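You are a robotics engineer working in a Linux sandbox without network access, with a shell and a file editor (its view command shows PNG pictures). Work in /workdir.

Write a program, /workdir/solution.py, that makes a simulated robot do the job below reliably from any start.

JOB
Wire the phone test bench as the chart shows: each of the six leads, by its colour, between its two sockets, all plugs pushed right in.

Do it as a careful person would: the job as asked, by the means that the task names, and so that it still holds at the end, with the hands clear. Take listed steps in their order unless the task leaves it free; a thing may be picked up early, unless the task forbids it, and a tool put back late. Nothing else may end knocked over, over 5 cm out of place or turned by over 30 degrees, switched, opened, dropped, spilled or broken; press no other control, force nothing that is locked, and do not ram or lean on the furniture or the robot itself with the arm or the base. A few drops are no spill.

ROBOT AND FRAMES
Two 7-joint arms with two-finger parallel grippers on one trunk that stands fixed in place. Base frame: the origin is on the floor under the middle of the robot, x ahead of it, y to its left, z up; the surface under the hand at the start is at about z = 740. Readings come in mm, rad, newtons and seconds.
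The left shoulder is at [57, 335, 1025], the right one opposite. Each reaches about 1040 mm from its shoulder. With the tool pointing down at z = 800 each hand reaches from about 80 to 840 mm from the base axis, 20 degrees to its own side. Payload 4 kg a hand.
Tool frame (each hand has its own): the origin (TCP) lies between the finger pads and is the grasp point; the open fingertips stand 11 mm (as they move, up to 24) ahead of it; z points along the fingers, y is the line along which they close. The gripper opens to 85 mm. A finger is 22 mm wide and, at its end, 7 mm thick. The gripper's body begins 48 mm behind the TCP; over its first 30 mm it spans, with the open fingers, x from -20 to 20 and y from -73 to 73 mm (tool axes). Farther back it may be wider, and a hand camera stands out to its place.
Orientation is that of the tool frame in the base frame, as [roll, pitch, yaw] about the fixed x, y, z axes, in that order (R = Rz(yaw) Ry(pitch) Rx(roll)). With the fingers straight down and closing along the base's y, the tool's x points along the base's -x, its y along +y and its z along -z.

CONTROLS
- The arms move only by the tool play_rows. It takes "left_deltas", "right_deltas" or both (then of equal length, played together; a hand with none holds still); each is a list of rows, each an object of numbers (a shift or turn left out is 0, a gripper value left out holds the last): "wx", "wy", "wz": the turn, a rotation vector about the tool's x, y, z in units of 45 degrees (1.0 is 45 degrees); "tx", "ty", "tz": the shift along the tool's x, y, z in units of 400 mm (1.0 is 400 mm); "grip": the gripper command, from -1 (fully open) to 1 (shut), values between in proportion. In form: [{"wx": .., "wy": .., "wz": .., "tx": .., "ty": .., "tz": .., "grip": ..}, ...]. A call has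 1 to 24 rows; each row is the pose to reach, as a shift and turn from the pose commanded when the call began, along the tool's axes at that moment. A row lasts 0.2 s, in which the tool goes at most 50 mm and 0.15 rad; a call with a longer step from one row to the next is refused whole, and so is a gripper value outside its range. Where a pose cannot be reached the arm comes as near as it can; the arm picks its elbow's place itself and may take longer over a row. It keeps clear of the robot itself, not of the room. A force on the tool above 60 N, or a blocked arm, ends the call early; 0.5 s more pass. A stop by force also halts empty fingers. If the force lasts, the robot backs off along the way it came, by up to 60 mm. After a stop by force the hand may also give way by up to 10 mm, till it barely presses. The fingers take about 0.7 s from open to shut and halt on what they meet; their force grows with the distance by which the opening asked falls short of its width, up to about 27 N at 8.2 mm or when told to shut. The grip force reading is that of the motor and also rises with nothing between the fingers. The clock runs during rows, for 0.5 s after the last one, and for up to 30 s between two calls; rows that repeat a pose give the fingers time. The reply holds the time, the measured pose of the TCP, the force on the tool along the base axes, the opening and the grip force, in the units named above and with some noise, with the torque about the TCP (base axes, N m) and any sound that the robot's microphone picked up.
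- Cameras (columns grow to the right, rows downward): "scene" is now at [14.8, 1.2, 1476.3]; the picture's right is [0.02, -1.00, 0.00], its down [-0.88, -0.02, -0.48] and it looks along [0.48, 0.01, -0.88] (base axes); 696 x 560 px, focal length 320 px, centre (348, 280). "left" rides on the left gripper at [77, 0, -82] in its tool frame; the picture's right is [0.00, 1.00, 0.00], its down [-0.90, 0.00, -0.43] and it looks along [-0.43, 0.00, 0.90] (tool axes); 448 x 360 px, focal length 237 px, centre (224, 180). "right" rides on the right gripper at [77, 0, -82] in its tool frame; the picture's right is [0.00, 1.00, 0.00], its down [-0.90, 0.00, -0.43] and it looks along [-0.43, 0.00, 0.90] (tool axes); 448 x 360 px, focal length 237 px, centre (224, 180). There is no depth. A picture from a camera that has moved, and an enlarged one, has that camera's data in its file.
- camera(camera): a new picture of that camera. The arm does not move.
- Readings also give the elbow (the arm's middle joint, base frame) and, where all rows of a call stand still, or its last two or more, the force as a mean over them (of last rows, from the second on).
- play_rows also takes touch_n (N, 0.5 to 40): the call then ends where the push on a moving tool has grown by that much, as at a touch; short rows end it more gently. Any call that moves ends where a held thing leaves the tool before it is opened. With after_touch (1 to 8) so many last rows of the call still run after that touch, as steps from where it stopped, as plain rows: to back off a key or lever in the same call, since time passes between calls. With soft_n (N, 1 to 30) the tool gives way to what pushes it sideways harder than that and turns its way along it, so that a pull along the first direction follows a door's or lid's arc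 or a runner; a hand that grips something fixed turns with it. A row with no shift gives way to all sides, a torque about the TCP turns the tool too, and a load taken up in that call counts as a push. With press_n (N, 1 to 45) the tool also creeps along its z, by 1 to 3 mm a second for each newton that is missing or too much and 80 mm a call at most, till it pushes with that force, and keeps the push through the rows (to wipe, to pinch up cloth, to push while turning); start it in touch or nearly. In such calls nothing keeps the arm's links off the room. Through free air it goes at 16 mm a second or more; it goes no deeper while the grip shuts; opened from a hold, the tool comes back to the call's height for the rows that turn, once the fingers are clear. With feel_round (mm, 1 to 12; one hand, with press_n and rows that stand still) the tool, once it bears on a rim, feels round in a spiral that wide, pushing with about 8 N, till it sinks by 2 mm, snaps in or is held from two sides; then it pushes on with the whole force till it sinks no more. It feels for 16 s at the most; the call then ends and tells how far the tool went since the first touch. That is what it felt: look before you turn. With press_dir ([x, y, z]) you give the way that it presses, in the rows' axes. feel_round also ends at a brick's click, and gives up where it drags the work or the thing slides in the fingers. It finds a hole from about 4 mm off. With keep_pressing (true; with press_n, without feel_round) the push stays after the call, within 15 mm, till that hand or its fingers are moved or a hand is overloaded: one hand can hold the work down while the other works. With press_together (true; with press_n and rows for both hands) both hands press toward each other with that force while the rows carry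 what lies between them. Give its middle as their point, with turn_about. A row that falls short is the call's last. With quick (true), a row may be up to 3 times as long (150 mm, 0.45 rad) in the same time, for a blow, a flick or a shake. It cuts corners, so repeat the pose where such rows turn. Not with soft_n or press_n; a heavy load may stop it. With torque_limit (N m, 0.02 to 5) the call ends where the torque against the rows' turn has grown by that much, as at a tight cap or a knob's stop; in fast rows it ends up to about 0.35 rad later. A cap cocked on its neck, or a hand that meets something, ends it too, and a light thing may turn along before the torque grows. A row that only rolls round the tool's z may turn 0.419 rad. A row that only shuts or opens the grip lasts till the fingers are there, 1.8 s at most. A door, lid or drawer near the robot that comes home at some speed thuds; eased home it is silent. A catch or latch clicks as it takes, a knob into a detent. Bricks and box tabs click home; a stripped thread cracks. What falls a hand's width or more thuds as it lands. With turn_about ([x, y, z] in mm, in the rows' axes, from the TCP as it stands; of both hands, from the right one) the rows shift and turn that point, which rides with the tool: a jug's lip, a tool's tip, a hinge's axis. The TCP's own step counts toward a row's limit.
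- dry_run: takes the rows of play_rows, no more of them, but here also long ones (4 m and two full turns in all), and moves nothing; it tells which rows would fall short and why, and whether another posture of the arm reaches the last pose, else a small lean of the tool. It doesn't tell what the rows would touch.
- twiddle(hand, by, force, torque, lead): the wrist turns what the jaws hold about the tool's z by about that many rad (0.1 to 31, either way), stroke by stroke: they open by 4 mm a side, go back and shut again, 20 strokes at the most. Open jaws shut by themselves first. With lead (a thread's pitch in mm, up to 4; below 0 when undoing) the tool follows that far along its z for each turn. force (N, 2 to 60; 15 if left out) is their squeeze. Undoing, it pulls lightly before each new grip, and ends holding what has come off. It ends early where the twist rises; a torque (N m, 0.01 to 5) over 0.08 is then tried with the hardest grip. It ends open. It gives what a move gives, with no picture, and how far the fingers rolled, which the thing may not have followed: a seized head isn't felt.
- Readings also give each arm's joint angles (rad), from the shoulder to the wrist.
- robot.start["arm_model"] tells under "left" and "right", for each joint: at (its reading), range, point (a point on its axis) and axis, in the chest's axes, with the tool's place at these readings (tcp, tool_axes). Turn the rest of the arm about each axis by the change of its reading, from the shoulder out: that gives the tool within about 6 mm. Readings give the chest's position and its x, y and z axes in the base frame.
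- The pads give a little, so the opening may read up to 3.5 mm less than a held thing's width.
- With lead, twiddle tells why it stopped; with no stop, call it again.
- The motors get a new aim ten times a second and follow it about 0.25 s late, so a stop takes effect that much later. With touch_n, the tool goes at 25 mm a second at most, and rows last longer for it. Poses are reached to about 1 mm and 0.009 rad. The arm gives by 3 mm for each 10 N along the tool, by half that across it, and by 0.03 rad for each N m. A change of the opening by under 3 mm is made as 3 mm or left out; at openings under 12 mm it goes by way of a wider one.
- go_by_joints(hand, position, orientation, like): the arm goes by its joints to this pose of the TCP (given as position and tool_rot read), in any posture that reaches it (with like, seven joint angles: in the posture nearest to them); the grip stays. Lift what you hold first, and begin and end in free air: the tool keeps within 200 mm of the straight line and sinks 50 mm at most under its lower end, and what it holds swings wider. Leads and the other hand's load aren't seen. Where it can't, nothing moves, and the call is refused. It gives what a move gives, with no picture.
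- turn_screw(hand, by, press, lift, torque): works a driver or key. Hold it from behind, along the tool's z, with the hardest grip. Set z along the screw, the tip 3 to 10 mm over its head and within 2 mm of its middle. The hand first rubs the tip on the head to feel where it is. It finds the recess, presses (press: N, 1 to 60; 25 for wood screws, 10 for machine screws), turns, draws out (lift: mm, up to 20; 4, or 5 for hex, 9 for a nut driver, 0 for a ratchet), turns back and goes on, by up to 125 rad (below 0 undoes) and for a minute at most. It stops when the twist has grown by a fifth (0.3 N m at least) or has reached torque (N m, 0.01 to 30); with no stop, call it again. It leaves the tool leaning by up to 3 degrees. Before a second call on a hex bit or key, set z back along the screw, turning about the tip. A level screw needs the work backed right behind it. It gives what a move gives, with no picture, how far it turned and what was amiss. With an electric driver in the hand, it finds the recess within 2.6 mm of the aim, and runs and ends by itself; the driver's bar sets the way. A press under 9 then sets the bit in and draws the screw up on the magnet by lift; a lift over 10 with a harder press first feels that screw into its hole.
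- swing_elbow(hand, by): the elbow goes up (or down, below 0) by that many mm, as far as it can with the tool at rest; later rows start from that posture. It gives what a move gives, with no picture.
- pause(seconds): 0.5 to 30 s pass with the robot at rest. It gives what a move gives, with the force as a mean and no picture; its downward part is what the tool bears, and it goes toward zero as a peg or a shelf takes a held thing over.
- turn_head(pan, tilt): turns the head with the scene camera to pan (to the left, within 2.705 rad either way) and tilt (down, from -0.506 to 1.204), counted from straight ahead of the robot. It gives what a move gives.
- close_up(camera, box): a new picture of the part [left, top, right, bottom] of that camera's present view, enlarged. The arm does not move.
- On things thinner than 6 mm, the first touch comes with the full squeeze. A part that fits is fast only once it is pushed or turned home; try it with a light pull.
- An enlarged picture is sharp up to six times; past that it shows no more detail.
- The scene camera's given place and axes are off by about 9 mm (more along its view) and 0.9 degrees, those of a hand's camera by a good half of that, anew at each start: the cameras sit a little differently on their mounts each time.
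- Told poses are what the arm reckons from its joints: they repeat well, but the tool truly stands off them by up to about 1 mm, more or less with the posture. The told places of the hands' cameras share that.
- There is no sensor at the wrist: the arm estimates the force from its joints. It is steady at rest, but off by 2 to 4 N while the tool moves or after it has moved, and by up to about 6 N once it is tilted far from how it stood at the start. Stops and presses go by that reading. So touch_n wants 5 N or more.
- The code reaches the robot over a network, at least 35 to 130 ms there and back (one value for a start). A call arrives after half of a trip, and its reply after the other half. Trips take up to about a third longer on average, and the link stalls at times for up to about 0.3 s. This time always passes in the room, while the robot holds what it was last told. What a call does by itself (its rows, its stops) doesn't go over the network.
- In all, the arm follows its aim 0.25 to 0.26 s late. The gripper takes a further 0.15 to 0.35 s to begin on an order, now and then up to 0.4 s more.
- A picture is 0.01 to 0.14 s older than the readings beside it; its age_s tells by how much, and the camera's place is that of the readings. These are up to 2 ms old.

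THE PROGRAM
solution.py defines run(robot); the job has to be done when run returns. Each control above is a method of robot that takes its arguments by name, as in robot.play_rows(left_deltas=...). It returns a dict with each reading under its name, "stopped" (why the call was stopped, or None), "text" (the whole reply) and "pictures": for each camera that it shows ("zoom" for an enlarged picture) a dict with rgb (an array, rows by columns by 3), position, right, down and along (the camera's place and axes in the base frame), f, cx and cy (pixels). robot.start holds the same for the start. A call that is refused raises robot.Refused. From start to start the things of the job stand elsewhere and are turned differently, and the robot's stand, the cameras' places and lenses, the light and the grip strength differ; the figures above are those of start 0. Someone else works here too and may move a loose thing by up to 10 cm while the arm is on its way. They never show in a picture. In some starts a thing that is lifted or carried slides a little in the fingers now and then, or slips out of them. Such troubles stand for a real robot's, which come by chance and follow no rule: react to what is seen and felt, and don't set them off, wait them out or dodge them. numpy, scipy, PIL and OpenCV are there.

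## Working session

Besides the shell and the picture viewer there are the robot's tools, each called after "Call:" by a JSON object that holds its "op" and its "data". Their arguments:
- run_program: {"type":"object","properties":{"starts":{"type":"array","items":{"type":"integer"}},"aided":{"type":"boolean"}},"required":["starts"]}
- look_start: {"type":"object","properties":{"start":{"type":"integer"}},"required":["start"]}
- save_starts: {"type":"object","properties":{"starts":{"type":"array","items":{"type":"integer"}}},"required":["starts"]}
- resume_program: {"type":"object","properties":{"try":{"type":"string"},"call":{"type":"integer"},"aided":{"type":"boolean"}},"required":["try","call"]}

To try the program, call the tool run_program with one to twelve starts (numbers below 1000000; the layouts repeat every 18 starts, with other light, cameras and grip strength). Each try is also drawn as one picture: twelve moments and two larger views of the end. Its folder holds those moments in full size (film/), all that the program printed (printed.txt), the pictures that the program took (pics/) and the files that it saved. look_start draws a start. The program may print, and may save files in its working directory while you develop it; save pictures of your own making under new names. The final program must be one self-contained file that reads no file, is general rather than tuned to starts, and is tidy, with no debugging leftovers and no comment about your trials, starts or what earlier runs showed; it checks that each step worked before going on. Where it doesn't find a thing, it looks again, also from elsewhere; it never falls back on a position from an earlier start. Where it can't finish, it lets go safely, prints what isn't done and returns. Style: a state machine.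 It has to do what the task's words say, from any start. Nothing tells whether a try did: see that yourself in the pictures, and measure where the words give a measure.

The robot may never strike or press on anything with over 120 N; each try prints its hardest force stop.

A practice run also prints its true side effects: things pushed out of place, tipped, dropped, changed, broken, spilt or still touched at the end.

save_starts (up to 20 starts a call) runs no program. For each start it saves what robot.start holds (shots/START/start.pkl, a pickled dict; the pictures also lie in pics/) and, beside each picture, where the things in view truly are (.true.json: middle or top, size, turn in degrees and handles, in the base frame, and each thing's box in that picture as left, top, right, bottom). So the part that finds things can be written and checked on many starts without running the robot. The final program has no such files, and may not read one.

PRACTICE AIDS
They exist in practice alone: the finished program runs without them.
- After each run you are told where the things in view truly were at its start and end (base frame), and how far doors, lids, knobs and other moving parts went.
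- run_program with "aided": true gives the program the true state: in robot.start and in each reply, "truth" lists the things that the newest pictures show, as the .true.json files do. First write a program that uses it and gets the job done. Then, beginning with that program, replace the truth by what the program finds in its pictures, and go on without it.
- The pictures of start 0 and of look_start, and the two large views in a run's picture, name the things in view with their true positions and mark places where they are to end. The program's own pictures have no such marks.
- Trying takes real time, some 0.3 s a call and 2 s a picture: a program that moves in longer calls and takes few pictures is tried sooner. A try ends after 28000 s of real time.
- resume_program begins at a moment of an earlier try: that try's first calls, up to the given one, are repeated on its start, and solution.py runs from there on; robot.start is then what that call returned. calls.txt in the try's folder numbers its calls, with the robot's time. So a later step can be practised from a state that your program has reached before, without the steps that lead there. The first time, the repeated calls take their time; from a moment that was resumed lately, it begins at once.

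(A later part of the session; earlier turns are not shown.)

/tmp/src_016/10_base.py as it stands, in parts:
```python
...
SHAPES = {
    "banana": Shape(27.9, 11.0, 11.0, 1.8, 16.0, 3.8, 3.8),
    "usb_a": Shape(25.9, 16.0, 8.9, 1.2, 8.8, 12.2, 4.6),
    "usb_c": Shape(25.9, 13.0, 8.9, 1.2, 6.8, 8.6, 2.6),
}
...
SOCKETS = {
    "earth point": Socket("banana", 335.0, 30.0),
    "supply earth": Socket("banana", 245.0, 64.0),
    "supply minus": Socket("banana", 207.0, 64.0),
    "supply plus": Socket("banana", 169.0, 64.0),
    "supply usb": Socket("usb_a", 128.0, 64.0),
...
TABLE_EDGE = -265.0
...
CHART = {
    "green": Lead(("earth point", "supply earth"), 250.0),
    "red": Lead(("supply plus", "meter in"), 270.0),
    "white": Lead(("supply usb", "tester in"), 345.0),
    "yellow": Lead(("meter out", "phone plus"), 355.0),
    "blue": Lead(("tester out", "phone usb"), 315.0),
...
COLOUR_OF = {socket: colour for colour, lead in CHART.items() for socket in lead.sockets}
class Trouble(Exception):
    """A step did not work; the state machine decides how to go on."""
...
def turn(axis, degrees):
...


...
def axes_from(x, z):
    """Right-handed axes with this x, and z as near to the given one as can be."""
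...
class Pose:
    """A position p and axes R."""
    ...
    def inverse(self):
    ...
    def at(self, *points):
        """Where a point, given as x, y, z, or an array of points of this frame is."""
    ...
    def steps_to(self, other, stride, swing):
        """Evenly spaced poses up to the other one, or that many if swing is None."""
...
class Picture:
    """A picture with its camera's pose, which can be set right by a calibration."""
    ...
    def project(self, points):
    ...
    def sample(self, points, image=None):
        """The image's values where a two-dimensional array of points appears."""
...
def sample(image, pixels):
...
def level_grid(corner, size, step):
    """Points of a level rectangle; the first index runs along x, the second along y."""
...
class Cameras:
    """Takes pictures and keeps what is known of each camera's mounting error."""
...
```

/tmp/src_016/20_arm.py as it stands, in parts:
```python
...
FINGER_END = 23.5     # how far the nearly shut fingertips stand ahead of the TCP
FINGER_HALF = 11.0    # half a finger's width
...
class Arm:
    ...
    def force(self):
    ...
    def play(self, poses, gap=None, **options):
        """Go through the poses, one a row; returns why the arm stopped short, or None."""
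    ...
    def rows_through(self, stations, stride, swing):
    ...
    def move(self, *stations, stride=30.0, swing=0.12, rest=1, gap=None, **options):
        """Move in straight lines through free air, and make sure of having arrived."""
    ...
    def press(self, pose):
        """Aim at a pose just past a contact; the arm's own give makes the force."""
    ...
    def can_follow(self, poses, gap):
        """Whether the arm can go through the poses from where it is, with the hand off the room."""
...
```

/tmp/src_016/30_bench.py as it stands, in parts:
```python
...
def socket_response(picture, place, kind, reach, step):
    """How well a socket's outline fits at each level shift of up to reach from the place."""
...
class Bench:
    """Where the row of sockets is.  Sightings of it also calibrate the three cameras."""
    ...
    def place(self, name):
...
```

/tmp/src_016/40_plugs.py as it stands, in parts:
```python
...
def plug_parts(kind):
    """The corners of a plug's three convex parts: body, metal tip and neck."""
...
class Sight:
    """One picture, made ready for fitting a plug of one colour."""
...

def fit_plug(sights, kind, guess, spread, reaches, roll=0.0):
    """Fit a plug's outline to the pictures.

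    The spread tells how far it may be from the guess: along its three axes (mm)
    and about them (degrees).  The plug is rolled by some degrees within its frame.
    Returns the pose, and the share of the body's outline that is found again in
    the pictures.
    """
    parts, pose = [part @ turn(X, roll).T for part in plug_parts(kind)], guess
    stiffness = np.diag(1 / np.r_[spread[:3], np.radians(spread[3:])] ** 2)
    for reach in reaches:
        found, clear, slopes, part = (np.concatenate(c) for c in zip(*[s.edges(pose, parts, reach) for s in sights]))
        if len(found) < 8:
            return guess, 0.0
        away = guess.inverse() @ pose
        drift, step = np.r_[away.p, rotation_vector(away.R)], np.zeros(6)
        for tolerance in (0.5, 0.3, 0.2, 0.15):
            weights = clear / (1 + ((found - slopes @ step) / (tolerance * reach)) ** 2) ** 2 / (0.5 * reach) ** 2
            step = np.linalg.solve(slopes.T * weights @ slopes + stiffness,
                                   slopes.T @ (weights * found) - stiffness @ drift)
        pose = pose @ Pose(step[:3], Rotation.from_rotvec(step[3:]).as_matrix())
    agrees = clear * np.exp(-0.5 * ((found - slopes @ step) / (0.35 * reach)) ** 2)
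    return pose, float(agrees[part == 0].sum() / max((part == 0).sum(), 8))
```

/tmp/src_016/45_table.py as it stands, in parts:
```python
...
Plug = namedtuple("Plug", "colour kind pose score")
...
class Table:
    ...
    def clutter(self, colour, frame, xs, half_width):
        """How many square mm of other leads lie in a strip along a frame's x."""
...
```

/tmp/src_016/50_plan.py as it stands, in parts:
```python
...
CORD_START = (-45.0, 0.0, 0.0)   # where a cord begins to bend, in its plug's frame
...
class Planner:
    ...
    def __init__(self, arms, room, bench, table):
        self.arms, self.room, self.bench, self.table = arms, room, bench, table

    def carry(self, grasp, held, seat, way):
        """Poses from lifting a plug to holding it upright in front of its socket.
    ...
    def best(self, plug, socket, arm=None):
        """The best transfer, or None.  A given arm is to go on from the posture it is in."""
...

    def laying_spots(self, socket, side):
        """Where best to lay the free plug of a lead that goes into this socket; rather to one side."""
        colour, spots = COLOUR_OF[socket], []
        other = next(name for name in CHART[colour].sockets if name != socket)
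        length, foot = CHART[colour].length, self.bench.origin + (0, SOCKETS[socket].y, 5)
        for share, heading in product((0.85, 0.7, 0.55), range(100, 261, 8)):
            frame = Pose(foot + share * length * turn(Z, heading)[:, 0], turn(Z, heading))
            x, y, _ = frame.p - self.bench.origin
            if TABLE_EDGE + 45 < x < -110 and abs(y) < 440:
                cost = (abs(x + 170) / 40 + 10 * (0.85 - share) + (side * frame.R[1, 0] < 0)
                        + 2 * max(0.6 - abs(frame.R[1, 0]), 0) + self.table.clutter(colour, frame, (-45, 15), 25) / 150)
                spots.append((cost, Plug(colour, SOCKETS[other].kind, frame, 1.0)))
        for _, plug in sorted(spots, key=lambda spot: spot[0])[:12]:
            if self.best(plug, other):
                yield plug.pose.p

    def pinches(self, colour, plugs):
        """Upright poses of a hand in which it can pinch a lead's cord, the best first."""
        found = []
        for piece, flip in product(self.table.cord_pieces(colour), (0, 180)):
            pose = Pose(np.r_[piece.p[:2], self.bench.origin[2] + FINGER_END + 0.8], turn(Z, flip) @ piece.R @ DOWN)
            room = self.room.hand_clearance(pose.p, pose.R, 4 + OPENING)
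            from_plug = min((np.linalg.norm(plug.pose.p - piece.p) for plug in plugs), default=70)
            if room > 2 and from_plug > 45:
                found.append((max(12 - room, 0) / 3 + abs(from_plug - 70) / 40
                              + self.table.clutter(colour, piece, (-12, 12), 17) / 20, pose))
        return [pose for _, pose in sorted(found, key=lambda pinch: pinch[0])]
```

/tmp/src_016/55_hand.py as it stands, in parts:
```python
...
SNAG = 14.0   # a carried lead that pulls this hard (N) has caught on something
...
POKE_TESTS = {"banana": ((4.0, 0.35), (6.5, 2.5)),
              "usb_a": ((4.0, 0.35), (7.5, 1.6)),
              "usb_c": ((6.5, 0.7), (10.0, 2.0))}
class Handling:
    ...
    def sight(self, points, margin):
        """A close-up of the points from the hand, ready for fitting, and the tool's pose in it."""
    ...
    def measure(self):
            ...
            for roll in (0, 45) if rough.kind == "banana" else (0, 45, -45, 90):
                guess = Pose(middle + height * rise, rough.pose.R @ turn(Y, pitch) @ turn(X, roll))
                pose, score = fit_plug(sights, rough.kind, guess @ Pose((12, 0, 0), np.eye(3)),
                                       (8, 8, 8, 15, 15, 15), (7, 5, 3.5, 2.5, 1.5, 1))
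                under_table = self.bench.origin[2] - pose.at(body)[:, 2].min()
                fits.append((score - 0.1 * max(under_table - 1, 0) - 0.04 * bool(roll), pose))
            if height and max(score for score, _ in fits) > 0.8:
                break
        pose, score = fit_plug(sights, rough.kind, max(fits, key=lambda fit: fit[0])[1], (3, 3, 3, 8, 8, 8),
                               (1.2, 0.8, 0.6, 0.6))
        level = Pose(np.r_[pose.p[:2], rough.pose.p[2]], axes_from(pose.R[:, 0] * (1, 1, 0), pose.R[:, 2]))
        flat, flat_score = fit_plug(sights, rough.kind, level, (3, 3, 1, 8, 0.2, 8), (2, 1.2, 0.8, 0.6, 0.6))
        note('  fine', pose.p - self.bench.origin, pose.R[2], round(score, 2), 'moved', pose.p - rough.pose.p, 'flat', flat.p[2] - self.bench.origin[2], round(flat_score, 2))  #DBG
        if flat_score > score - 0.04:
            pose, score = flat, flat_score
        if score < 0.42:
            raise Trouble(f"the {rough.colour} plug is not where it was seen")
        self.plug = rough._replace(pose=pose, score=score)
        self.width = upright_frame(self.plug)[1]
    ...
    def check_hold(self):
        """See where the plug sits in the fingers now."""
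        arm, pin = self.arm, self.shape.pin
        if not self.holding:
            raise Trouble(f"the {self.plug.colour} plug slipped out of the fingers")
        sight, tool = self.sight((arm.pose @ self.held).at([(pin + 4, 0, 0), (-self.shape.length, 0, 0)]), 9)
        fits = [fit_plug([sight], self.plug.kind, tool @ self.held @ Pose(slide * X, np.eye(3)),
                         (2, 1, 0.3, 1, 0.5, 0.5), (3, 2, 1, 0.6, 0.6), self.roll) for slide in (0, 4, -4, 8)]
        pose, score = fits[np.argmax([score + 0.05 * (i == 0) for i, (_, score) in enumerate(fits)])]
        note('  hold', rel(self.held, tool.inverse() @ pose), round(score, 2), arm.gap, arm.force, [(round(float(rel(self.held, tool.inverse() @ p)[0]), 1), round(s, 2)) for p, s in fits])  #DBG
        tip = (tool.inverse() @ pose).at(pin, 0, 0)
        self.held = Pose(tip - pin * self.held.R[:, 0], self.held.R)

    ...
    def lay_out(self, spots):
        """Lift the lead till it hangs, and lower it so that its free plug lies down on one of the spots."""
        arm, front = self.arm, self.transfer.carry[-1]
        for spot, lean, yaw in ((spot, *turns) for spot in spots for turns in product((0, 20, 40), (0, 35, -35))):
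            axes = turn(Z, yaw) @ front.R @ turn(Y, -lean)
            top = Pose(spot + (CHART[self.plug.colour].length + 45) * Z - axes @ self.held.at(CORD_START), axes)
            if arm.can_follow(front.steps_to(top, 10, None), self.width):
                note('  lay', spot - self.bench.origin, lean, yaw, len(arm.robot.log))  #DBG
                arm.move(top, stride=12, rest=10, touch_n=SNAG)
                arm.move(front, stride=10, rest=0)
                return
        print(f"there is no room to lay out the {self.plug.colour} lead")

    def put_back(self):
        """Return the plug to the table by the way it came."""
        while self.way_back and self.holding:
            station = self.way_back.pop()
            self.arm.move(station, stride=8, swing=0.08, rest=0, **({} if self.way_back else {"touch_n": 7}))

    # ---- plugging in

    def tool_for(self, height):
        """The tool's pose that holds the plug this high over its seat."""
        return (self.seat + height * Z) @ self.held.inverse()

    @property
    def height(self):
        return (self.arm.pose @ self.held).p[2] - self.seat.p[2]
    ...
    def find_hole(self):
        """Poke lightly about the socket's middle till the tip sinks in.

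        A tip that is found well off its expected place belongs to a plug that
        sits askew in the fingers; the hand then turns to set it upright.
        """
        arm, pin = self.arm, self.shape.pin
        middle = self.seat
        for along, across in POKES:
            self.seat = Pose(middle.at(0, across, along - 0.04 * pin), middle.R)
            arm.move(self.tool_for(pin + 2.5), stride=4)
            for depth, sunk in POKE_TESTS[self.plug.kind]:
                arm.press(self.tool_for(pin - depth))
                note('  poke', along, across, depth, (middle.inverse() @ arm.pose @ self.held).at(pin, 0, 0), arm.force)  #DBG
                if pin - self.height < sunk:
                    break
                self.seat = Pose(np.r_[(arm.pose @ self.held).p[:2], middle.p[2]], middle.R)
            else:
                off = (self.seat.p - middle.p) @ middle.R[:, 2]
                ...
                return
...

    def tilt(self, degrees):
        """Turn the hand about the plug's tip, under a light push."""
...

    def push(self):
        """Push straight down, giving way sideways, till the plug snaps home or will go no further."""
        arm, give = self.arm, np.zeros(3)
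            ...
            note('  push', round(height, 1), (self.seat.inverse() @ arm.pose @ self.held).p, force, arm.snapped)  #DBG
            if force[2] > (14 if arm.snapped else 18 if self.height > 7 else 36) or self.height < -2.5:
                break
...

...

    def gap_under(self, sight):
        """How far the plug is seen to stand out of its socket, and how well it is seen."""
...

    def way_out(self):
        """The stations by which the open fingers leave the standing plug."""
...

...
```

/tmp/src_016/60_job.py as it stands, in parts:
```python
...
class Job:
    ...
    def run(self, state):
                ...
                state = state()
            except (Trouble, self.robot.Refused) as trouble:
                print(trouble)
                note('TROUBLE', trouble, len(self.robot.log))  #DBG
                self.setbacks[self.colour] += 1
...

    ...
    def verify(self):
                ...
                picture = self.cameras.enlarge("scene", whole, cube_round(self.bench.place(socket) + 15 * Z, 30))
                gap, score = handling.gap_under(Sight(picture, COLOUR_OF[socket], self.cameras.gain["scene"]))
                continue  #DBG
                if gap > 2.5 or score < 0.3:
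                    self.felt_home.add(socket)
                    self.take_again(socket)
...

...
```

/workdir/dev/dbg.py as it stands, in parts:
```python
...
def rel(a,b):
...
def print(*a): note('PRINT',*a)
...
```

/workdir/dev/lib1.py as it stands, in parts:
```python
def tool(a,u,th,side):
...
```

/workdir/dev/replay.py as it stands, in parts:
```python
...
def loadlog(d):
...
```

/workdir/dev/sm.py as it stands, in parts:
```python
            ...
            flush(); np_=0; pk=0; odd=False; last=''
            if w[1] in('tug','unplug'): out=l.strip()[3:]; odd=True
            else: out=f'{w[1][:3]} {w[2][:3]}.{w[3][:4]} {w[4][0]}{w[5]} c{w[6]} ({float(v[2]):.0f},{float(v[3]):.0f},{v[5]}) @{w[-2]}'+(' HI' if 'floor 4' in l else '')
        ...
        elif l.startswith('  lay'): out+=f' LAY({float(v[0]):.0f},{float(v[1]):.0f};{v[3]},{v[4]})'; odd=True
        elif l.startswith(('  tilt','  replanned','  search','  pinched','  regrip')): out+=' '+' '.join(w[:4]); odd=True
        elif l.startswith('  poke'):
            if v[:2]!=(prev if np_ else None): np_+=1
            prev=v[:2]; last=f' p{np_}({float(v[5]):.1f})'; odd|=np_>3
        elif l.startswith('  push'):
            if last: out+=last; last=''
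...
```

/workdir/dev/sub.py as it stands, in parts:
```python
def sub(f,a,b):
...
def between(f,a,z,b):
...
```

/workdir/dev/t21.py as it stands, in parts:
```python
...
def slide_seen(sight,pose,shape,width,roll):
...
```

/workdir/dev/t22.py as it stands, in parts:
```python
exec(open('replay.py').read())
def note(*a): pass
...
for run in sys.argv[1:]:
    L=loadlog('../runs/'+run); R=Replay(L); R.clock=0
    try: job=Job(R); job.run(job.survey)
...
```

```bash
cd /workdir/dev; cat > /tmp/ed.py <<'E'
exec(open('sub.py').read())
# --- seeing: slide and direction
sub('40_plugs.py','''def fit_plug(sights,''','''def slide_seen(sight, kind, pose, roll):
    """How far a plug has slid along its axis: to where its body's ends and its tip show best."""
    shape, body = SHAPES[kind], plug_parts(kind)[0] @ turn(X, roll).T
    xs, slides = np.arange(-shape.length - 10, shape.pin + 14, 0.25), np.arange(-8, 12, 0.25)

    def steps(half_width, height):
        strip = pose.at(level_grid(np.array([xs[0], -half_width, height]), (np.ptp(xs), 2 * half_width), 0.25))
        slopes = ndimage.gaussian_filter1d(sight.picture.sample(strip, sight.tones), 1.5, axis=0, order=1)
        return np.minimum(np.linalg.norm(slopes, axis=-1), 0.35).mean(1)

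    top, tip = steps(0.7 * body[:, 1].max(), body[:, 2].max() - 0.7), steps(1.0, 0.0)
    shown = sum(np.interp(slides + x, xs, strip) for x, strip in ((0, top), (-shape.length, top), (shape.pin, tip)))
    return slides[np.argmax(shown - 0.012 * np.abs(slides))]


def cord_seen(sights, pose, x):
    """How much of the lead's colour shows on a plug's axis, about this far along it."""
    strip = pose.at(level_grid(np.array([x - 1.5, -3, 0]), (3, 6), 0.5))
    return np.mean([cv2.blur(sight.picture.sample(strip, sight.likeness), (4, 1)).max(1) for sight in sights])


def fit_plug(sights,''')
sub('55_hand.py','''        pose, score = fit_plug(sights, rough.kind, max(fits, key=lambda fit: fit[0])[1], (3, 3, 3, 8, 8, 8),
                               (1.2, 0.8, 0.6, 0.6))
''','''        pose, length = max(fits, key=lambda fit: fit[0])[1], self.shape.length
        if cord_seen(sights, pose, 12.5) > cord_seen(sights, pose, -length - 12.5) + 0.4:
            pose = pose @ Pose(-length * X, turn(Z, 180))
            note('  flipped')  #DBG
        pose, score = fit_plug(sights, rough.kind, pose, (3, 3, 3, 8, 8, 8), (1.2, 0.8, 0.6, 0.6))
''')
between('55_hand.py','''        fits = [fit_plug([sight], self.plug.kind, tool @ self.held @ Pose(slide''','''        tip = (tool.inverse()''','''        slide = slide_seen(sight, self.plug.kind, tool @ self.held, self.roll)
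        pose, score = fit_plug([sight], self.plug.kind, tool @ self.held @ Pose(slide * X, np.eye(3)),
                               (0.2, 1, 0.3, 1, 0.5, 0.5), (2, 1, 0.6, 0.6), self.roll)
        note('  hold', rel(self.held, tool.inverse() @ pose), round(score, 2), arm.gap, arm.force)  #DBG
''')
# --- laying out, putting back
between('55_hand.py','''        for spot, lean, yaw in ((spot''','''    # ---- plugging in''','''        for spot in spots:
            for lean, yaw in product((0, 20, 40, 60), (0, 35, -35, 70, -70)):
                axes = turn(Z, yaw) @ front.R @ turn(Y, -lean)
                top = Pose(spot + (CHART[self.plug.colour].length + 45) * Z - axes @ self.held.at(CORD_START), axes)
                if arm.can_follow(front.steps_to(top, 10, None), self.width):
                    note('  lay', spot - self.bench.origin, lean, yaw, len(arm.robot.log))  #DBG
                    arm.move(top, stride=12, rest=10, touch_n=SNAG)
                    arm.move(front, stride=10, rest=0)
                    return
        raise Trouble(f"there is no room to lay out the {self.plug.colour} lead")

    def put_back(self):
        """Return the plug to the table by the way it came, and set it down by touch."""
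        while len(self.way_back) > 1 and self.holding:
            self.arm.move(self.way_back.pop(), stride=8, swing=0.08, rest=0)
        if self.holding:
            self.arm.play(self.arm.rows_through([self.way_back.pop()], 5, 0.08), touch_n=7)

''')
sub('55_hand.py','''"usb_a": ((4.0, 0.35), (7.5, 1.6)),''','''"usb_a": ((4.0, 0.35), (7.5, 1.9)),''')
between('55_hand.py','''            for depth, sunk in POKE_TESTS''','''    def tilt(''','''            light, firm = POKE_TESTS[self.plug.kind]
            if self.poke(*light):
                self.seat = Pose(np.r_[(arm.pose @ self.held).p[:2], middle.p[2]], middle.R)
                if self.poke(*firm) or self.plug.kind != "banana" and self.twist(*firm):
                    self.seat = Pose(np.r_[(arm.pose @ self.held).p[:2], middle.p[2]], middle.R)
                    off = (self.seat.p - middle.p) @ middle.R[:, 2]
                    note('  found', along, across, round(off, 1))  #DBG
                    self.tilt(np.degrees((off - np.clip(off, -1.3, 1.3)) / (pin + 14)))
                    return
            arm.move(self.tool_for(pin + 2.5), stride=3, rest=0)
        raise Trouble(f"the {self.plug.colour} plug does not enter {self.socket}")

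    def poke(self, depth, sunk):
        """Aim the tip this far past the rim; whether it then sinks by enough."""
        self.arm.press(self.tool_for(self.shape.pin - depth))
        note('  poke', depth, round(self.shape.pin - self.height, 2), self.arm.force)  #DBG
        return self.shape.pin - self.height >= sunk

    def twist(self, depth, sunk):
        """Poke with the plug turned to either side, in case it sits rolled in the fingers."""
        straight = self.held
        for degrees in (9, -9):
            self.held = straight @ Pose(np.zeros(3), turn(X, degrees))
            note('  twist', degrees)  #DBG
            if self.poke(depth, sunk):
                self.held = straight @ Pose(np.zeros(3), turn(X, degrees / 2))
                return True
        self.held = straight
        return False

''')
between('55_hand.py','''            if force[2] > (14 if''','''    def gap_under''','''            astray = np.linalg.norm((arm.pose @ self.held).p[:2] - self.seat.p[:2]) > 3.5
            if force[2] > (14 if arm.snapped else 18 if self.height > 7 else 36) or self.height < -3 or astray:
                break
            give += 0.2 * (force - np.clip(force, -2.5, 2.5)) * (1, 1, 0)
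        arm.move(self.tool_for(self.height), stride=3)

    def push_home(self):
        """Push till the snap is heard; a plug that jams is rocked to either side."""
        for degrees in (0, -5, 10):
            self.tilt(degrees)
            self.push()
            if self.arm.snapped:
                return
            self.check_hold()
            fingertips = self.tool_for(0).at([(x, 0, FINGER_END) for x in (-FINGER_HALF, FINGER_HALF)])
            if fingertips[:, 2].min() < self.seat.p[2] - 0.5:
                raise Trouble(f"the {self.plug.colour} plug has slid back between the fingers")
        raise Trouble(f"the {self.plug.colour} plug does not snap into {self.socket}")

''')
# --- spots: robust ones first, with variety
between('50_plan.py','''    def laying_spots''','''    def pinches''','''    def laying_spots(self, socket, side):
        """Where best to lay the free plug of a lead that goes into this socket; rather to one side.

        Spots at which the plug can be taken even if it comes to lie askew go first.
        """
        colour, spots, second_best = COLOUR_OF[socket], [], []
        other = next(name for name in CHART[colour].sockets if name != socket)
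        length, foot = CHART[colour].length, self.bench.origin + (0, SOCKETS[socket].y, 5)
        for share, heading in product((0.85, 0.7, 0.55), range(100, 261, 8)):
            frame = Pose(foot + share * length * turn(Z, heading)[:, 0], turn(Z, heading))
            x, y, _ = frame.p - self.bench.origin
            if TABLE_EDGE + 45 < x < -110 and abs(y) < 440:
                used = sum(np.linalg.norm(frame.p - spot) < 60 for spot in self.offered[colour])
                cost = (abs(x + 170) / 40 + 10 * (0.85 - share) + (side * frame.R[1, 0] < 0) + 2 * used
                        + 2 * max(0.6 - abs(frame.R[1, 0]), 0) + self.table.clutter(colour, frame, (-45, 15), 25) / 150)
                spots.append((cost, frame))
        for _, frame in sorted(spots, key=lambda spot: spot[0])[:10]:
            handy = [self.best(Plug(colour, SOCKETS[other].kind, frame @ Pose(np.zeros(3), turn(Z, slew)), 1.0), other)
                     for slew in (-20, 20)]
            if all(handy):
                self.offered[colour].append(frame.p)
                yield frame.p
            elif any(handy):
                second_best.append(frame.p)
        for spot in second_best:
            self.offered[colour].append(spot)
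            yield spot

''')
sub('50_plan.py','''        self.arms, self.room, self.bench, self.table = arms, room, bench, table
''','''        self.arms, self.room, self.bench, self.table = arms, room, bench, table
        self.offered = {colour: [] for colour in CHART}   # laying spots that have had their turn
''')
E
python3 /tmp/ed.py && ./build.sh && cat > t29.py <<'E'
exec(open('replay.py').read())
def note(*a): pass
# scores of the standing-plug check on empty and on filled sockets, from the inspect close-ups
for run in sys.argv[1:]:
    L=loadlog('../runs/'+run); log=L['log']; cams=Cameras(None); b=Bench(cams); cams.error=L['error']; b.origin,b.yaw,b.offsets=L['origin'],L['yaw'],L['offsets']
    ins=[i for i,(n,k,r) in enumerate(log) if n=='camera' and k['camera']=='scene']
    for tag,i,n in (('empty',ins[1],3),('full',ins[-1],12)):
        pics=[Picture(log[j][2]['pictures']['zoom'],L['error']['scene']) for j in range(i+1,i+1+n)]; row=[]
        for name,s in SOCKETS.items():
            pic=min(pics,key=lambda p:np.linalg.norm(p.project(b.place(name)+15*Z)-p.size/2)); sight=Sight(pic,COLOUR_OF[name],L['gain']['scene'])
            home=Pose(b.place(name),axes_from(-Z,-X))
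            fits=[fit_plug([sight],s.kind,home+g*Z,(2,0.3,0.3,5,0.5,0.5),(2,1.2,0.8,0.8)) for g in (0,3,6)]
            p,sc=fits[np.argmax([sc+0.05*(i==0) for i,(_,sc) in enumerate(fits)])]
            row.append(f'{p.p[2]-home.p[2]:4.1f}/{sc:.2f}/{socket_response(pic,b.place(name),s.kind,1.2,0.2).max():.2f}'.replace('0.','.'))
        print(run[4:],tag,*row)
E
python3 t29.py 016_start3 016_start5 016_start13 016_start16
```

```text
built
start3 empty -.5/.13/.56 -1.9/.13/.88 -.8/.08/.87 -1.1/.07/.91  .7/.15/.96 -1.2/.16/.88 -1.6/.25/.93  1.3/.17/.88  1.8/.08/.89 -2.3/.20/.89 -.2/.11/.87 -.7/.04/.89
start3 full  .2/.49/.18 -.4/.66/.33 -.3/.64/.35 -.4/.67/.35 -.1/.45/.60  .5/.27/.43  .6/.66/.34  .6/.91/.57 -.6/.74/.45 -.7/.50/.37  .1/.49/.38 -.7/.75/.54
start5 empty -.6/.09/.62 -1.0/.10/.87 -.2/.12/.91 -.7/.08/.90  .9/.13/.95 -.2/.08/.88 -1.6/.20/.91  .9/.16/.94  .6/.09/.92 -2.6/.23/.90 -.5/.07/.84 -.1/.05/.91
start5 full  .2/.52/.23 -.1/.53/.34 -.4/.66/.36 -.3/.66/.34  1.0/.35/.53 -.0/.70/.36 -.2/.58/.17  .1/.82/.46  .5/.72/.57 -.3/.66/.43 -.2/.63/.27 -.4/.82/.51
start13 empty -.2/.12/.59 -.2/.10/.89 -.5/.10/.86 -1.8/.19/.90  .4/.12/.96 -.5/.11/.88 -.4/.07/.89  .8/.14/.93  .7/.11/.95 -2.9/.19/.89 -.2/.07/.88  .1/.04/.94
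start13 full -.1/.63/.19 -.6/.73/.34 -.5/.62/.36  .1/.66/.35 -.1/.47/.60 -.4/.58/.23 -.2/.58/.27  .2/.97/.61  .4/.69/.47  .1/.74/.39 -.5/.55/.35  1.0/.83/.59
start16 empty -.1/.12/.57 -2.6/.16/.89 -.6/.11/.91 -.8/.09/.92  1.7/.11/.96 -1.1/.16/.88 -.5/.11/.93  1.7/.18/.91  1.6/.08/.88 -.5/.15/.89  .0/.09/.86 -1.1/.05/.86
start16 full -.5/.39/.25 -.3/.64/.34 -.5/.57/.35 -.8/.54/.36  1.6/.26/.60 -.2/.61/.42 -.1/.46/.48 -.2/.93/.56 -.4/.67/.46  .6/.41/.33  .5/.31/.35  .1/.87/.50
```

```bash
cd /workdir/dev; cat > /tmp/ed.py <<'E'
exec(open('sub.py').read())
between('55_hand.py','''    def gap_under''','''    def way_out''','''    def looks_home(self, sight):
        """Whether the plug is seen in its socket, with no gap under it."""
        home, kind = Pose(self.bench.place(self.socket), self.seat.R), self.plug.kind
        fits = [fit_plug([sight], kind, home + gap * Z, (2, 0.3, 0.3, 5, 0.5, 0.5), (2, 1.2, 0.8, 0.8), self.roll)
                for gap in (0, 3, 6)]
        pose, score = fits[np.argmax([score + 0.05 * (i == 0) for i, (_, score) in enumerate(fits)])]
        bare_socket = socket_response(sight.picture, home.p, kind, 1.2, 0.2).max()
        note('  seated', self.socket, round(pose.p[2] - home.p[2], 1), round(score, 2), round(bare_socket, 2), [(round(float(p.p[2] - home.p[2]), 1), round(s, 2)) for p, s in fits])  #DBG
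        return pose.p[2] - home.p[2] < 2.5 and score > 0.35 * bare_socket

''')
sub('60_job.py','''                gap, score = handling.gap_under(Sight(picture, COLOUR_OF[socket], self.cameras.gain["scene"]))
                continue  #DBG
                if gap > 2.5 or score < 0.3:
''','''                if not handling.looks_home(Sight(picture, COLOUR_OF[socket], self.cameras.gain["scene"])):
                    note('== doubt', socket, 'call', len(self.robot.log), self.robot.clock)  #DBG
''')
sub('60_job.py','''            except (Trouble, self.robot.Refused) as trouble:
                print(trouble)
                note(''','''            except (Trouble, self.robot.Refused, ValueError, cv2.error) as trouble:
                print(trouble)
                if not isinstance(trouble, Trouble): note(_tb.format_exc())  #DBG
                note(''')
s=open('sm.py').read()
s=s.replace("if w[1] in('tug','unplug')","if w[1] in('tug','unplug','doubt')")
a=s.index("        elif l.startswith('  poke')"); b=s.index("        elif l.startswith('  push')")
s=s[:a]+"""        elif l.startswith('  poke'):
            np_+=1
        elif l.startswith('  found'): out+=f' p{np_}({v[2]})'; odd|=np_>5
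"""+s[b:]
s=s.replace("'  regrip')","'  regrip','  twist','  flipped')")
open('sm.py','w').write(s)
E
python3 /tmp/ed.py && ./build.sh && rm -rf /tmp/src_017 && cp -r src /tmp/src_017 && python3 -m pyflakes ../solution.py 2>/dev/null | head; python3 t17.py 5 | cut -c1-150
```

```text
built
start 5 [509.77 -49.01 740.67]
  green supply earth left handy [([-163.0, 382.0], 0, 35)] 2.8
  red supply plus right handy [([-195.0, 47.0], 0, 70)] 1.3
  white supply usb right handy [([-164.0, -115.0], 0, 70)] 0.8
  yellow meter out right handy [([-169.0, -259.0], 0, -35)] 3.2
  blue TUG 52 [([-64.0, -312.0], -94), ([-64.0, -312.0], 86), ([-51.0, -59.0], -84), ([-51.0, -59.0], 96)]
  black supply minus right handy [([-128.0, -186.0], 0, 35)] 7.7
```

Call:
{"op": "run_program", "data": {"starts": [18,19,20,22,26,27]}}

```text
start 18: the program ran to its end; ended at 1145 s after 642 calls; force stops 1, the hardest at 60 N; side effects: none; picture: runs/017_start18/film.png
truly, at the start (base frame, mm): black lead middle [305.0, 22.0, 742.0]; black plug middle [310.0, 341.0, 745.0], turned -1.0 degrees; black plug middle [297.0, -298.0, 745.0], turned 179.0 degrees; green lead middle [342.0, 235.0, 743.0]; green plug middle [346.0, 384.0, 745.0], turned -2.0 degrees; green plug middle [335.0, 85.0, 745.0], turned 178.0 degrees; white lead middle [366.0, -236.0, 742.0]; white plug middle [355.0, -45.0, 744.0], turned 3.0 degrees; white plug middle [374.0, -428.0, 744.0], turned -177.0 degrees; red lead middle [442.0, 233.0, 744.0]; red plug middle [448.0, 386.0, 745.0], turned -19.0 degrees; red plug middle [484.0, 82.0, 746.0], turned -166.0 degrees; blue lead middle [393.0, -162.0, 742.0]; blue plug middle [390.0, 15.0, 744.0], turned 1.0 degrees; blue plug middle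 [394.0, -338.0, 744.0], turned -179.0 degrees; yellow lead middle [450.0, 78.0, 742.0]
truly, at the end (base frame, mm): black lead middle [501.0, -25.0, 806.0]; black plug middle [510.0, 207.0, 815.0], turned 134.0 degrees; black plug middle [510.0, -265.0, 785.0], turned 65.0 degrees; green lead middle [520.0, 310.0, 874.0]; green plug middle [510.0, 335.0, 781.0], turned 40.0 degrees; green plug middle [510.0, 245.0, 815.0], turned 115.0 degrees; white lead middle [532.0, 8.0, 877.0]; white plug middle [510.0, 128.0, 817.0], turned 90.0 degrees; white plug middle [510.0, -94.0, 785.0], turned 90.0 degrees; red lead middle [545.0, 111.0, 863.0]; red plug middle [510.0, 169.0, 815.0], turned 114.0 degrees; red plug middle [510.0, 39.0, 797.0], turned 178.0 degrees; blue lead middle [521.0, -228.0, 806.0]; blue plug middle [510.0, -136.0, 785.0], turned 90.0 degrees; blue plug middle [510.0, -319.0, 788.0], turned 89.0 degrees; yellow lead middle [556.0, -105.0, 836.0]

start 19: the program ran to its end; ended at 1018 s after 599 calls; force stops 0; side effects: none; picture: runs/017_start19/film.png
truly, at the start (base frame, mm): black lead middle [306.0, -31.0, 742.0]; black plug middle [286.0, 287.0, 745.0], turned 3.0 degrees; black plug middle [322.0, -350.0, 745.0], turned -177.0 degrees; green lead middle [345.0, 116.0, 743.0]; green plug middle [344.0, 266.0, 745.0], turned 0.0 degrees; green plug middle [344.0, -33.0, 745.0], turned 180.0 degrees; white lead middle [460.0, -323.0, 742.0]; white plug middle [454.0, -132.0, 744.0], turned 1.0 degrees; white plug middle [463.0, -515.0, 744.0], turned -179.0 degrees; red lead middle [438.0, 175.0, 743.0]; red plug middle [414.0, 332.0, 745.0], turned 8.0 degrees; red plug middle [461.0, 17.0, 745.0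], turned -172.0 degrees; blue lead middle [385.0, -310.0, 742.0]; blue plug middle [381.0, -133.0, 744.0], turned 1.0 degrees; blue plug middle [386.0, -485.0, 744.0], turned -179.0 degrees; yellow lead middle [430.0, -91.0, 742.0]
truly, at the end (base frame, mm): black lead middle [502.0, -125.0, 809.0]; black plug middle [510.0, 107.0, 815.0], turned 90.0 degrees; black plug middle [510.0, -365.0, 785.0], turned 91.0 degrees; green lead middle [524.0, 184.0, 875.0]; green plug middle [510.0, 235.0, 781.0], turned 89.0 degrees; green plug middle [510.0, 145.0, 815.0], turned 71.0 degrees; white lead middle [516.0, -80.0, 822.0]; white plug middle [510.0, 28.0, 817.0], turned 90.0 degrees; white plug middle [510.0, -194.0, 785.0], turned 90.0 degrees; red lead middle [542.0, 10.0, 868.0]; red plug middle [510.0, 69.0, 815.0], turned 90.0 degrees; red plug middle [510.0, -61.0, 797.0], turned -178.0 degrees; blue lead middle [518.0, -331.0, 815.0]; blue plug middle [510.0, -236.0, 785.0], turned 89.0 degrees; blue plug middle [511.0, -420.0, 789.0], turned 90.0 degrees; yellow lead middle [553.0, -201.0, 834.0]

start 20: the program ran to its end; ended at 2135 s after 1131 calls; force stops 0; side effects: none; picture: runs/017_start20/film.png
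truly, at the start (base frame, mm): black lead middle [494.0, 33.0, 742.0]; black plug middle [483.0, 352.0, 745.0], turned 2.0 degrees; black plug middle [502.0, -287.0, 745.0], turned -178.0 degrees; green lead middle [579.0, 255.0, 743.0]; green plug middle [580.0, 404.0, 745.0], turned -1.0 degrees; green plug middle [577.0, 106.0, 745.0], turned 179.0 degrees; white lead middle [521.0, -203.0, 742.0]; white plug middle [524.0, -11.0, 744.0], turned -1.0 degrees; white plug middle [514.0, -395.0, 744.0], turned 179.0 degrees; red lead middle [594.0, 172.0, 743.0]; red plug middle [597.0, 331.0, 745.0], turned -1.0 degrees; red plug middle [590.0, 13.0, 745.0], turned 179.0 degrees; blue lead middle [637.0, -240.0, 742.0]; blue plug middle [654.0, -65.0, 744.0], turned -3.0 degrees; blue plug middle [616.0, -413.0, 744.0], turned 174.0 degrees; yellow lead middle [638.0, -89.0, 743.0]
truly, at the end (base frame, mm): black lead middle [694.0, -72.0, 805.0]; black plug middle [710.0, 157.0, 815.0], turned 90.0 degrees; black plug middle [710.0, -315.0, 785.0], turned 90.0 degrees; green lead middle [675.0, 244.0, 851.0]; green plug middle [710.0, 285.0, 781.0], turned 44.0 degrees; green plug middle [710.0, 195.0, 815.0], turned -180.0 degrees; white lead middle [716.0, -34.0, 823.0]; white plug middle [710.0, 78.0, 817.0], turned 90.0 degrees; white plug middle [710.0, -144.0, 785.0], turned 91.0 degrees; red lead middle [745.0, 64.0, 860.0]; red plug middle [710.0, 119.0, 815.0], turned 90.0 degrees; red plug middle [710.0, -11.0, 797.0], turned 90.0 degrees; blue lead middle [720.0, -271.0, 809.0]; blue plug middle [710.0, -186.0, 785.0], turned 90.0 degrees; blue plug middle [710.0, -369.0, 788.0], turned 89.0 degrees; yellow lead middle [761.0, -163.0, 822.0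]

start 22: the program ran to its end; ended at 1064 s after 631 calls; force stops 0; side effects: none; picture: runs/017_start22/film.png
truly, at the start (base frame, mm): black lead middle [367.0, -35.0, 743.0]; black plug middle [354.0, 284.0, 745.0], turned -2.0 degrees; black plug middle [378.0, -355.0, 745.0], turned -178.0 degrees; green lead middle [367.0, 194.0, 743.0]; green plug middle [396.0, 341.0, 745.0], turned -11.0 degrees; green plug middle [337.0, 48.0, 745.0], turned 170.0 degrees; white lead middle [400.0, -238.0, 742.0]; white plug middle [394.0, -46.0, 744.0], turned 1.0 degrees; white plug middle [403.0, -430.0, 744.0], turned -179.0 degrees; red lead middle [485.0, 191.0, 743.0]; red plug middle [521.0, 346.0, 745.0], turned -13.0 degrees; red plug middle [447.0, 36.0, 745.0], turned 167.0 degrees; blue lead middle [473.0, -308.0, 742.0]; blue plug middle [436.0, -135.0, 744.0], turned 12.0 degrees; blue plug middle [507.0, -480.0, 744.0], turned -168.0 degrees; yellow lead middle [494.0, -32.0, 742.0]
truly, at the end (base frame, mm): black lead middle [549.0, -127.0, 805.0]; black plug middle [560.0, 107.0, 815.0], turned 90.0 degrees; black plug middle [560.0, -365.0, 785.0], turned 115.0 degrees; green lead middle [576.0, 210.0, 870.0]; green plug middle [560.0, 235.0, 781.0], turned 115.0 degrees; green plug middle [560.0, 145.0, 815.0], turned 90.0 degrees; white lead middle [568.0, -87.0, 828.0]; white plug middle [560.0, 28.0, 817.0], turned 90.0 degrees; white plug middle [561.0, -194.0, 785.0], turned 89.0 degrees; red lead middle [561.0, 10.0, 821.0]; red plug middle [560.0, 69.0, 815.0], turned 90.0 degrees; red plug middle [560.0, -61.0, 797.0], turned 90.0 degrees; blue lead middle [570.0, -333.0, 808.0]; blue plug middle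 [560.0, -236.0, 785.0], turned 91.0 degrees; blue plug middle [560.0, -419.0, 788.0], turned 90.0 degrees; yellow lead middle [606.0, -204.0, 831.0]

start 26: the program ran to its end; ended at 1120 s after 638 calls; force stops 0; side effects: none; picture: runs/017_start26/film.png
truly, at the start (base frame, mm): black lead middle [342.0, -43.0, 742.0]; black plug middle [368.0, 275.0, 745.0], turned -5.0 degrees; black plug middle [312.0, -362.0, 745.0], turned 175.0 degrees; green lead middle [321.0, 272.0, 743.0]; green plug middle [309.0, 421.0, 745.0], turned 4.0 degrees; green plug middle [331.0, 122.0, 745.0], turned -176.0 degrees; white lead middle [383.0, -177.0, 743.0]; white plug middle [360.0, 13.0, 744.0], turned 7.0 degrees; white plug middle [423.0, -364.0, 744.0], turned -159.0 degrees; red lead middle [404.0, 289.0, 743.0]; red plug middle [428.0, 446.0, 745.0], turned -9.0 degrees; red plug middle [378.0, 131.0, 745.0], turned 171.0 degrees; blue lead middle [396.0, -258.0, 742.0]; blue plug middle [392.0, -85.0, 744.0], turned 13.0 degrees; blue plug middle [390.0, -432.0, 744.0], turned -177.0 degrees; yellow lead middle [417.0, -25.0, 742.0]
truly, at the end (base frame, mm): black lead middle [500.0, -28.0, 806.0]; black plug middle [510.0, 207.0, 815.0], turned 90.0 degrees; black plug middle [510.0, -265.0, 785.0], turned 46.0 degrees; green lead middle [520.0, 283.0, 877.0]; green plug middle [510.0, 335.0, 781.0], turned 40.0 degrees; green plug middle [510.0, 245.0, 815.0], turned 57.0 degrees; white lead middle [522.0, 7.0, 839.0]; white plug middle [510.0, 128.0, 817.0], turned 90.0 degrees; white plug middle [510.0, -94.0, 785.0], turned 91.0 degrees; red lead middle [541.0, 117.0, 858.0]; red plug middle [510.0, 169.0, 815.0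], turned 90.0 degrees; red plug middle [510.0, 39.0, 797.0], turned 91.0 degrees; blue lead middle [517.0, -245.0, 828.0]; blue plug middle [510.0, -136.0, 785.0], turned 90.0 degrees; blue plug middle [510.0, -319.0, 788.0], turned 90.0 degrees; yellow lead middle [558.0, -105.0, 828.0]

start 27: the program ran to its end; ended at 1079 s after 636 calls; force stops 0; side effects: none; picture: runs/017_start27/film.png
truly, at the start (base frame, mm): black lead middle [421.0, -8.0, 742.0]; black plug middle [405.0, 311.0, 745.0], turned 3.0 degrees; black plug middle [434.0, -328.0, 745.0], turned -177.0 degrees; green lead middle [455.0, 186.0, 743.0]; green plug middle [461.0, 336.0, 745.0], turned -2.0 degrees; green plug middle [448.0, 37.0, 745.0], turned 178.0 degrees; white lead middle [449.0, -256.0, 742.0]; white plug middle [445.0, -64.0, 744.0], turned 1.0 degrees; white plug middle [450.0, -448.0, 744.0], turned -179.0 degrees; red lead middle [541.0, 123.0, 743.0]; red plug middle [525.0, 282.0, 745.0], turned 6.0 degrees; red plug middle [556.0, -36.0, 745.0], turned -175.0 degrees; blue lead middle [491.0, -298.0, 742.0]; blue plug middle [497.0, -121.0, 744.0], turned -2.0 degrees; blue plug middle [482.0, -474.0, 744.0], turned 178.0 degrees; yellow lead middle [546.0, -57.0, 744.0]
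truly, at the end (base frame, mm): black lead middle [601.0, -73.0, 809.0]; black plug middle [610.0, 157.0, 815.0], turned 135.0 degrees; black plug middle [610.0, -315.0, 785.0], turned 90.0 degrees; green lead middle [627.0, 260.0, 870.0]; green plug middle [610.0, 285.0, 781.0], turned 90.0 degrees; green plug middle [610.0, 195.0, 815.0], turned 90.0 degrees; white lead middle [613.0, -46.0, 840.0]; white plug middle [610.0, 78.0, 817.0], turned 89.0 degrees; white plug middle [610.0, -144.0, 785.0], turned 90.0 degrees; red lead middle [645.0, 49.0, 867.0]; red plug middle [610.0, 119.0, 815.0], turned 90.0 degrees; red plug middle [610.0, -11.0, 797.0], turned 137.0 degrees; blue lead middle [619.0, -279.0, 837.0]; blue plug middle [610.0, -186.0, 785.0], turned 90.0 degrees; blue plug middle [610.0, -369.0, 788.0], turned 88.0 degrees; yellow lead middle [657.0, -155.0, 835.0]
```

```bash
cd /workdir/dev; python3 sm.py 017 -b
```

```text
# 017_start18
red sup.plus l45 c2.4 (-57,396,70) @51 f0.86 LAY(-176,21;0,35) p2(-1.9) tilt -1.2 10.9 10.3 P-0.2/14N
yel pho.plus l45 c1.1 (-80,-133,-95) @145 f0.85 LAY(-169,27;0,35) p2(0.1) P-0.4/18N
blu tes.out r45 c1.7 (-131,27,95) @324 f0.8 h3.0/.48 p2(-0.3) P-0.5/15N
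unplug blue call 366 659.7 regrip 15.9 LAY(-179,-335;0,0) p2(0.2) P-0.5/18N
blu pho.usb r61 c4.0 (-160,-367,-145) @408 HI f0.86 rim-1.9 p3(-2.5) tilt -3.4 3.3 3.7 P0.5/14N
bla sup.minu r45 c1.4 (-196,269,110) @581 f0.6 h1.7/.24 p2(-0.0) P-1.9/27N? !stop@624 P-5.7/27N !END 12 1141.3 2026 cpu 48
  seen: 
# 017_start19
red sup.plus r45 c1.3 (-99,443,100) @51 f0.89 LAY(-154,-2;0,-35) p2(-1.1) P-0.2/16N
yel pho.plus r45 c2.2 (-89,-206,-90) @138 f0.93 LAY(-169,27;0,35) p2(-0.8) P0.0/17N
whi sup.usb r37 c1.8 (-56,-19,90) @226 f0.93 LAY(-164,-115;0,-70) p2(-0.4) P-0.2/18N
blu pho.usb r61 c3.2 (-128,-397,-125) @356 HI f0.76 p2(-0.9) P1.7/24N? h-1.8/.51 tilt -5 4.4 5.6 P1.0/24N
gre sup.eart l30 c2.6 (-113,143,-140) @453 f0.71 pi-0.22/0.57 p2(-2.0) tilt -1.3 11.4 10.8 P0.2/17N
bla sup.minu l45 c1.4 (-227,398,95) @494 f0.28 pi-0.22/0.19 !the black plug is not where it was seen 501
bla sup.minu r45 c1.3 (-207,270,110) @549 f0.75 p2(-0.7) P-0.1/16N !END 12 1015.3 1786 cpu 40
  seen: met.in -0.6/.34, pho.usb 1.8/.81
# 017_start20
red met.in l45 c1.3 (-121,52,-90) @51 f0.88 LAY(-195,161;0,0) p3(-3.3) tilt -3.9 11.8 11.2 P0.3/16N
red sup.plus l30 c3.9 (-169,190,165) @103 f0.9 pi-0.12/0.63 !stop@117 !stop@left !stop@left
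unplug red call 124 229.2 regrip 11.2 LAY(-128,229;0,0) rim1.2 p5(0.7) P-0.2/16N
yel met.out r37 c2.6 (-82,175,90) @218 f0.92 h1.8/.45 LAY(-169,-259;0,-35) p2(-0.7) P-0.1/16N
blu pho.usb r45 c1.3 (-96,-378,-95) @406 HI f0.87 LAY(-179,-120;0,70) p2(-0.3) P0.4/16N
gre sup.eart l45 c1.3 (-134,145,-90) @496 f0.83 h-1.7/.32 p2(-1.1) P10.9/18N? tilt -5 13.2 12.8 P11.1/19N? tilt 10 11.0 11.1 P10.2/19N? h-2.5/.49 !the green plug does not snap into supply earth 537
gre ear.poin l45 c1.4 (-69,444,60) @550 f0.84 p3(-3.0) tilt -3.3 11.4 10.6 P0.2/16N
unplug green call 597 1069.6 regrip 10.9 LAY(-163,198;0,0) p4(0.9) P-0.5/17N
unplug green call 646 1172.0 regrip 10.9 LAY(-204,276;0,0) p2(0.0) P-0.2/15N
unplug green call 688 1264.4 regrip 10.9 LAY(-194,421;0,35) s.47 p4(0.5) P0.1/17N
unplug green call 736 1365.2 regrip 11.2 LAY(-173,359;0,0) s.31 rim3.7 p2(-0.3) P-4.3/21N? h-8.0/.38 !the green plug has slid back between the fingers 775
bla sup.minu l45 c1.6 (-210,267,110) @832 f0.61 p2(0.0) P-1.3/28N? h-5.2/.26 !the black plug has slid back between the fingers 877
gre ear.poin l45 c1.4 (-81,433,115) @932 f0.74 pi-0.3/0.51 LAY(-194,421;0,35) p3(-2.5) tilt -2.2 11.4 10.8 P0.0/17N
unplug green call 983 1837.5 regrip 12.9 LAY(-163,198;0,0) rim1.3 p3(-3.2) tilt -3.7 12.1 11.4 P-0.8/28N
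unplug green call 1033 1947.0 regrip 12.9 h-2.5/.59 LAY(-204,276;0,-35) rim2.2 p2(-1.1) P-0.6/25N
gre sup.eart l30 c3.3 (-162,272,150) @1078 f0.86 z7.04 pi0.09/0.71 p2(-1.8) tilt -1.0 11.1 10.6 P0.1/16N !END 12 2132.1 3618 cpu 67
  seen: sup.usb 0.0/.34, ear.poi -0.2/.37
# 017_start22
red met.in l45 c1.2 (-115,127,-105) @51 f0.79 z7.59 LAY(-176,187;0,35) p2(-0.2) P0.1/16N
yel pho.plus r45 c2.0 (-80,-147,-95) @140 HI f0.88 LAY(-132,48;0,35) rim-1.0 p5(-4.4) tilt -5.9 11.4 10.8 P0.6/17N
whi sup.usb r45 c1.2 (-165,66,90) @239 f0.9 h2.6/.07 p2(-0.9) P-0.3/16N
blu tes.out r53 c1.8 (-126,-23,100) @325 f0.7 h1.8/.6 LAY(-179,-335;0,35) rim-1.1 p2(-1.3) P-0.4/16N
blu pho.usb r53 c2.1 (-161,-359,-145) @372 HI f0.85 rim-1.5 p3(-3.2) tilt -5.1 3.9 3.8 P0.2/15N
bla sup.minu r45 c1.7 (-204,395,85) @419 f0.75 p8(-0.8) P0.1/16N
bla pho.minu r45 c1.9 (-182,-261,-85) @479 f0.72 p3(-2.8) tilt -2.9 11.0 8.8 P0.2/20N
gre sup.eart l45 c1.3 (-224,138,-100) @525 f0.78 h2.0/.22 p6(-4.2) tilt -5.6 11.9 11.3 P0.1/16N
gre ear.poin l37 c2.6 (-110,401,165) @579 f0.8 pi-0.22/0.51 p2(-1.9) tilt -1.1 11.3 10.8 P0.1/17N !END 12 1061.8 1918 cpu 35
  seen: sup.usb 1.7/.3
# 017_start26
red met.in l45 c1.2 (-134,121,-100) @51 HI f0.94 LAY(-154,210;0,35) p2(-1.3) P-0.2/17N
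yel pho.plus l45 c1.2 (-82,-239,-85) @140 f0.9 LAY(-132,48;0,35) p2(-1.0) P0.1/15N
yel met.out r45 c1.3 (-123,88,115) @189 f0.9 h2.0/.45 p2(-1.2) P-0.9/28N
whi sup.usb r45 c1.2 (-151,26,95) @235 HI f0.94 LAY(-196,-90;0,70) p2(-1.0) P-0.5/15N
unplug blue call 368 657.6 regrip 16.0 LAY(-205,-308;0,0) p2(-1.3) P-0.1/18N
gre sup.eart l45 c1.7 (-150,170,-135) @490 HI f0.85 pi-0.38/0.16 h2.3/.44 p5(-4.3) tilt -5.8 11.6 10.4 P0.3/17N
bla pho.minu l45 c1.6 (-196,-321,-105) @583 f0.63 p2(-1.0) P-0.8/21N !END 12 1116.2 1942 cpu 46
  seen: 
# 017_start27
yel pho.plus r45 c1.3 (-69,-221,-90) @51 f0.92 h2.2/.4 LAY(-132,48;0,0) rim-1.6 p2(-2.5) tilt -2.2 11.1 10.3 P-0.1/15N
red sup.plus l37 c2.3 (-86,342,95) @144 f0.88 LAY(-128,-21;0,0) p2(-1.7) P0.0/17N
unplug red call 190 366.9 regrip 10.9 LAY(-176,21;0,0) p5(0.0) P-0.1/15N
bla pho.minu r45 c1.6 (-176,-287,-85) @540 f0.74 h2.2/.27 rim-1.9 p2(-2.7) tilt -2.6 11.3 10.8 P-0.0/16N
bla sup.minu r45 c1.3 (-200,273,110) @583 f0.77 p2(-0.7) P-0.3/19N !END 12 1076.6 1877 cpu 36
  seen: 
```

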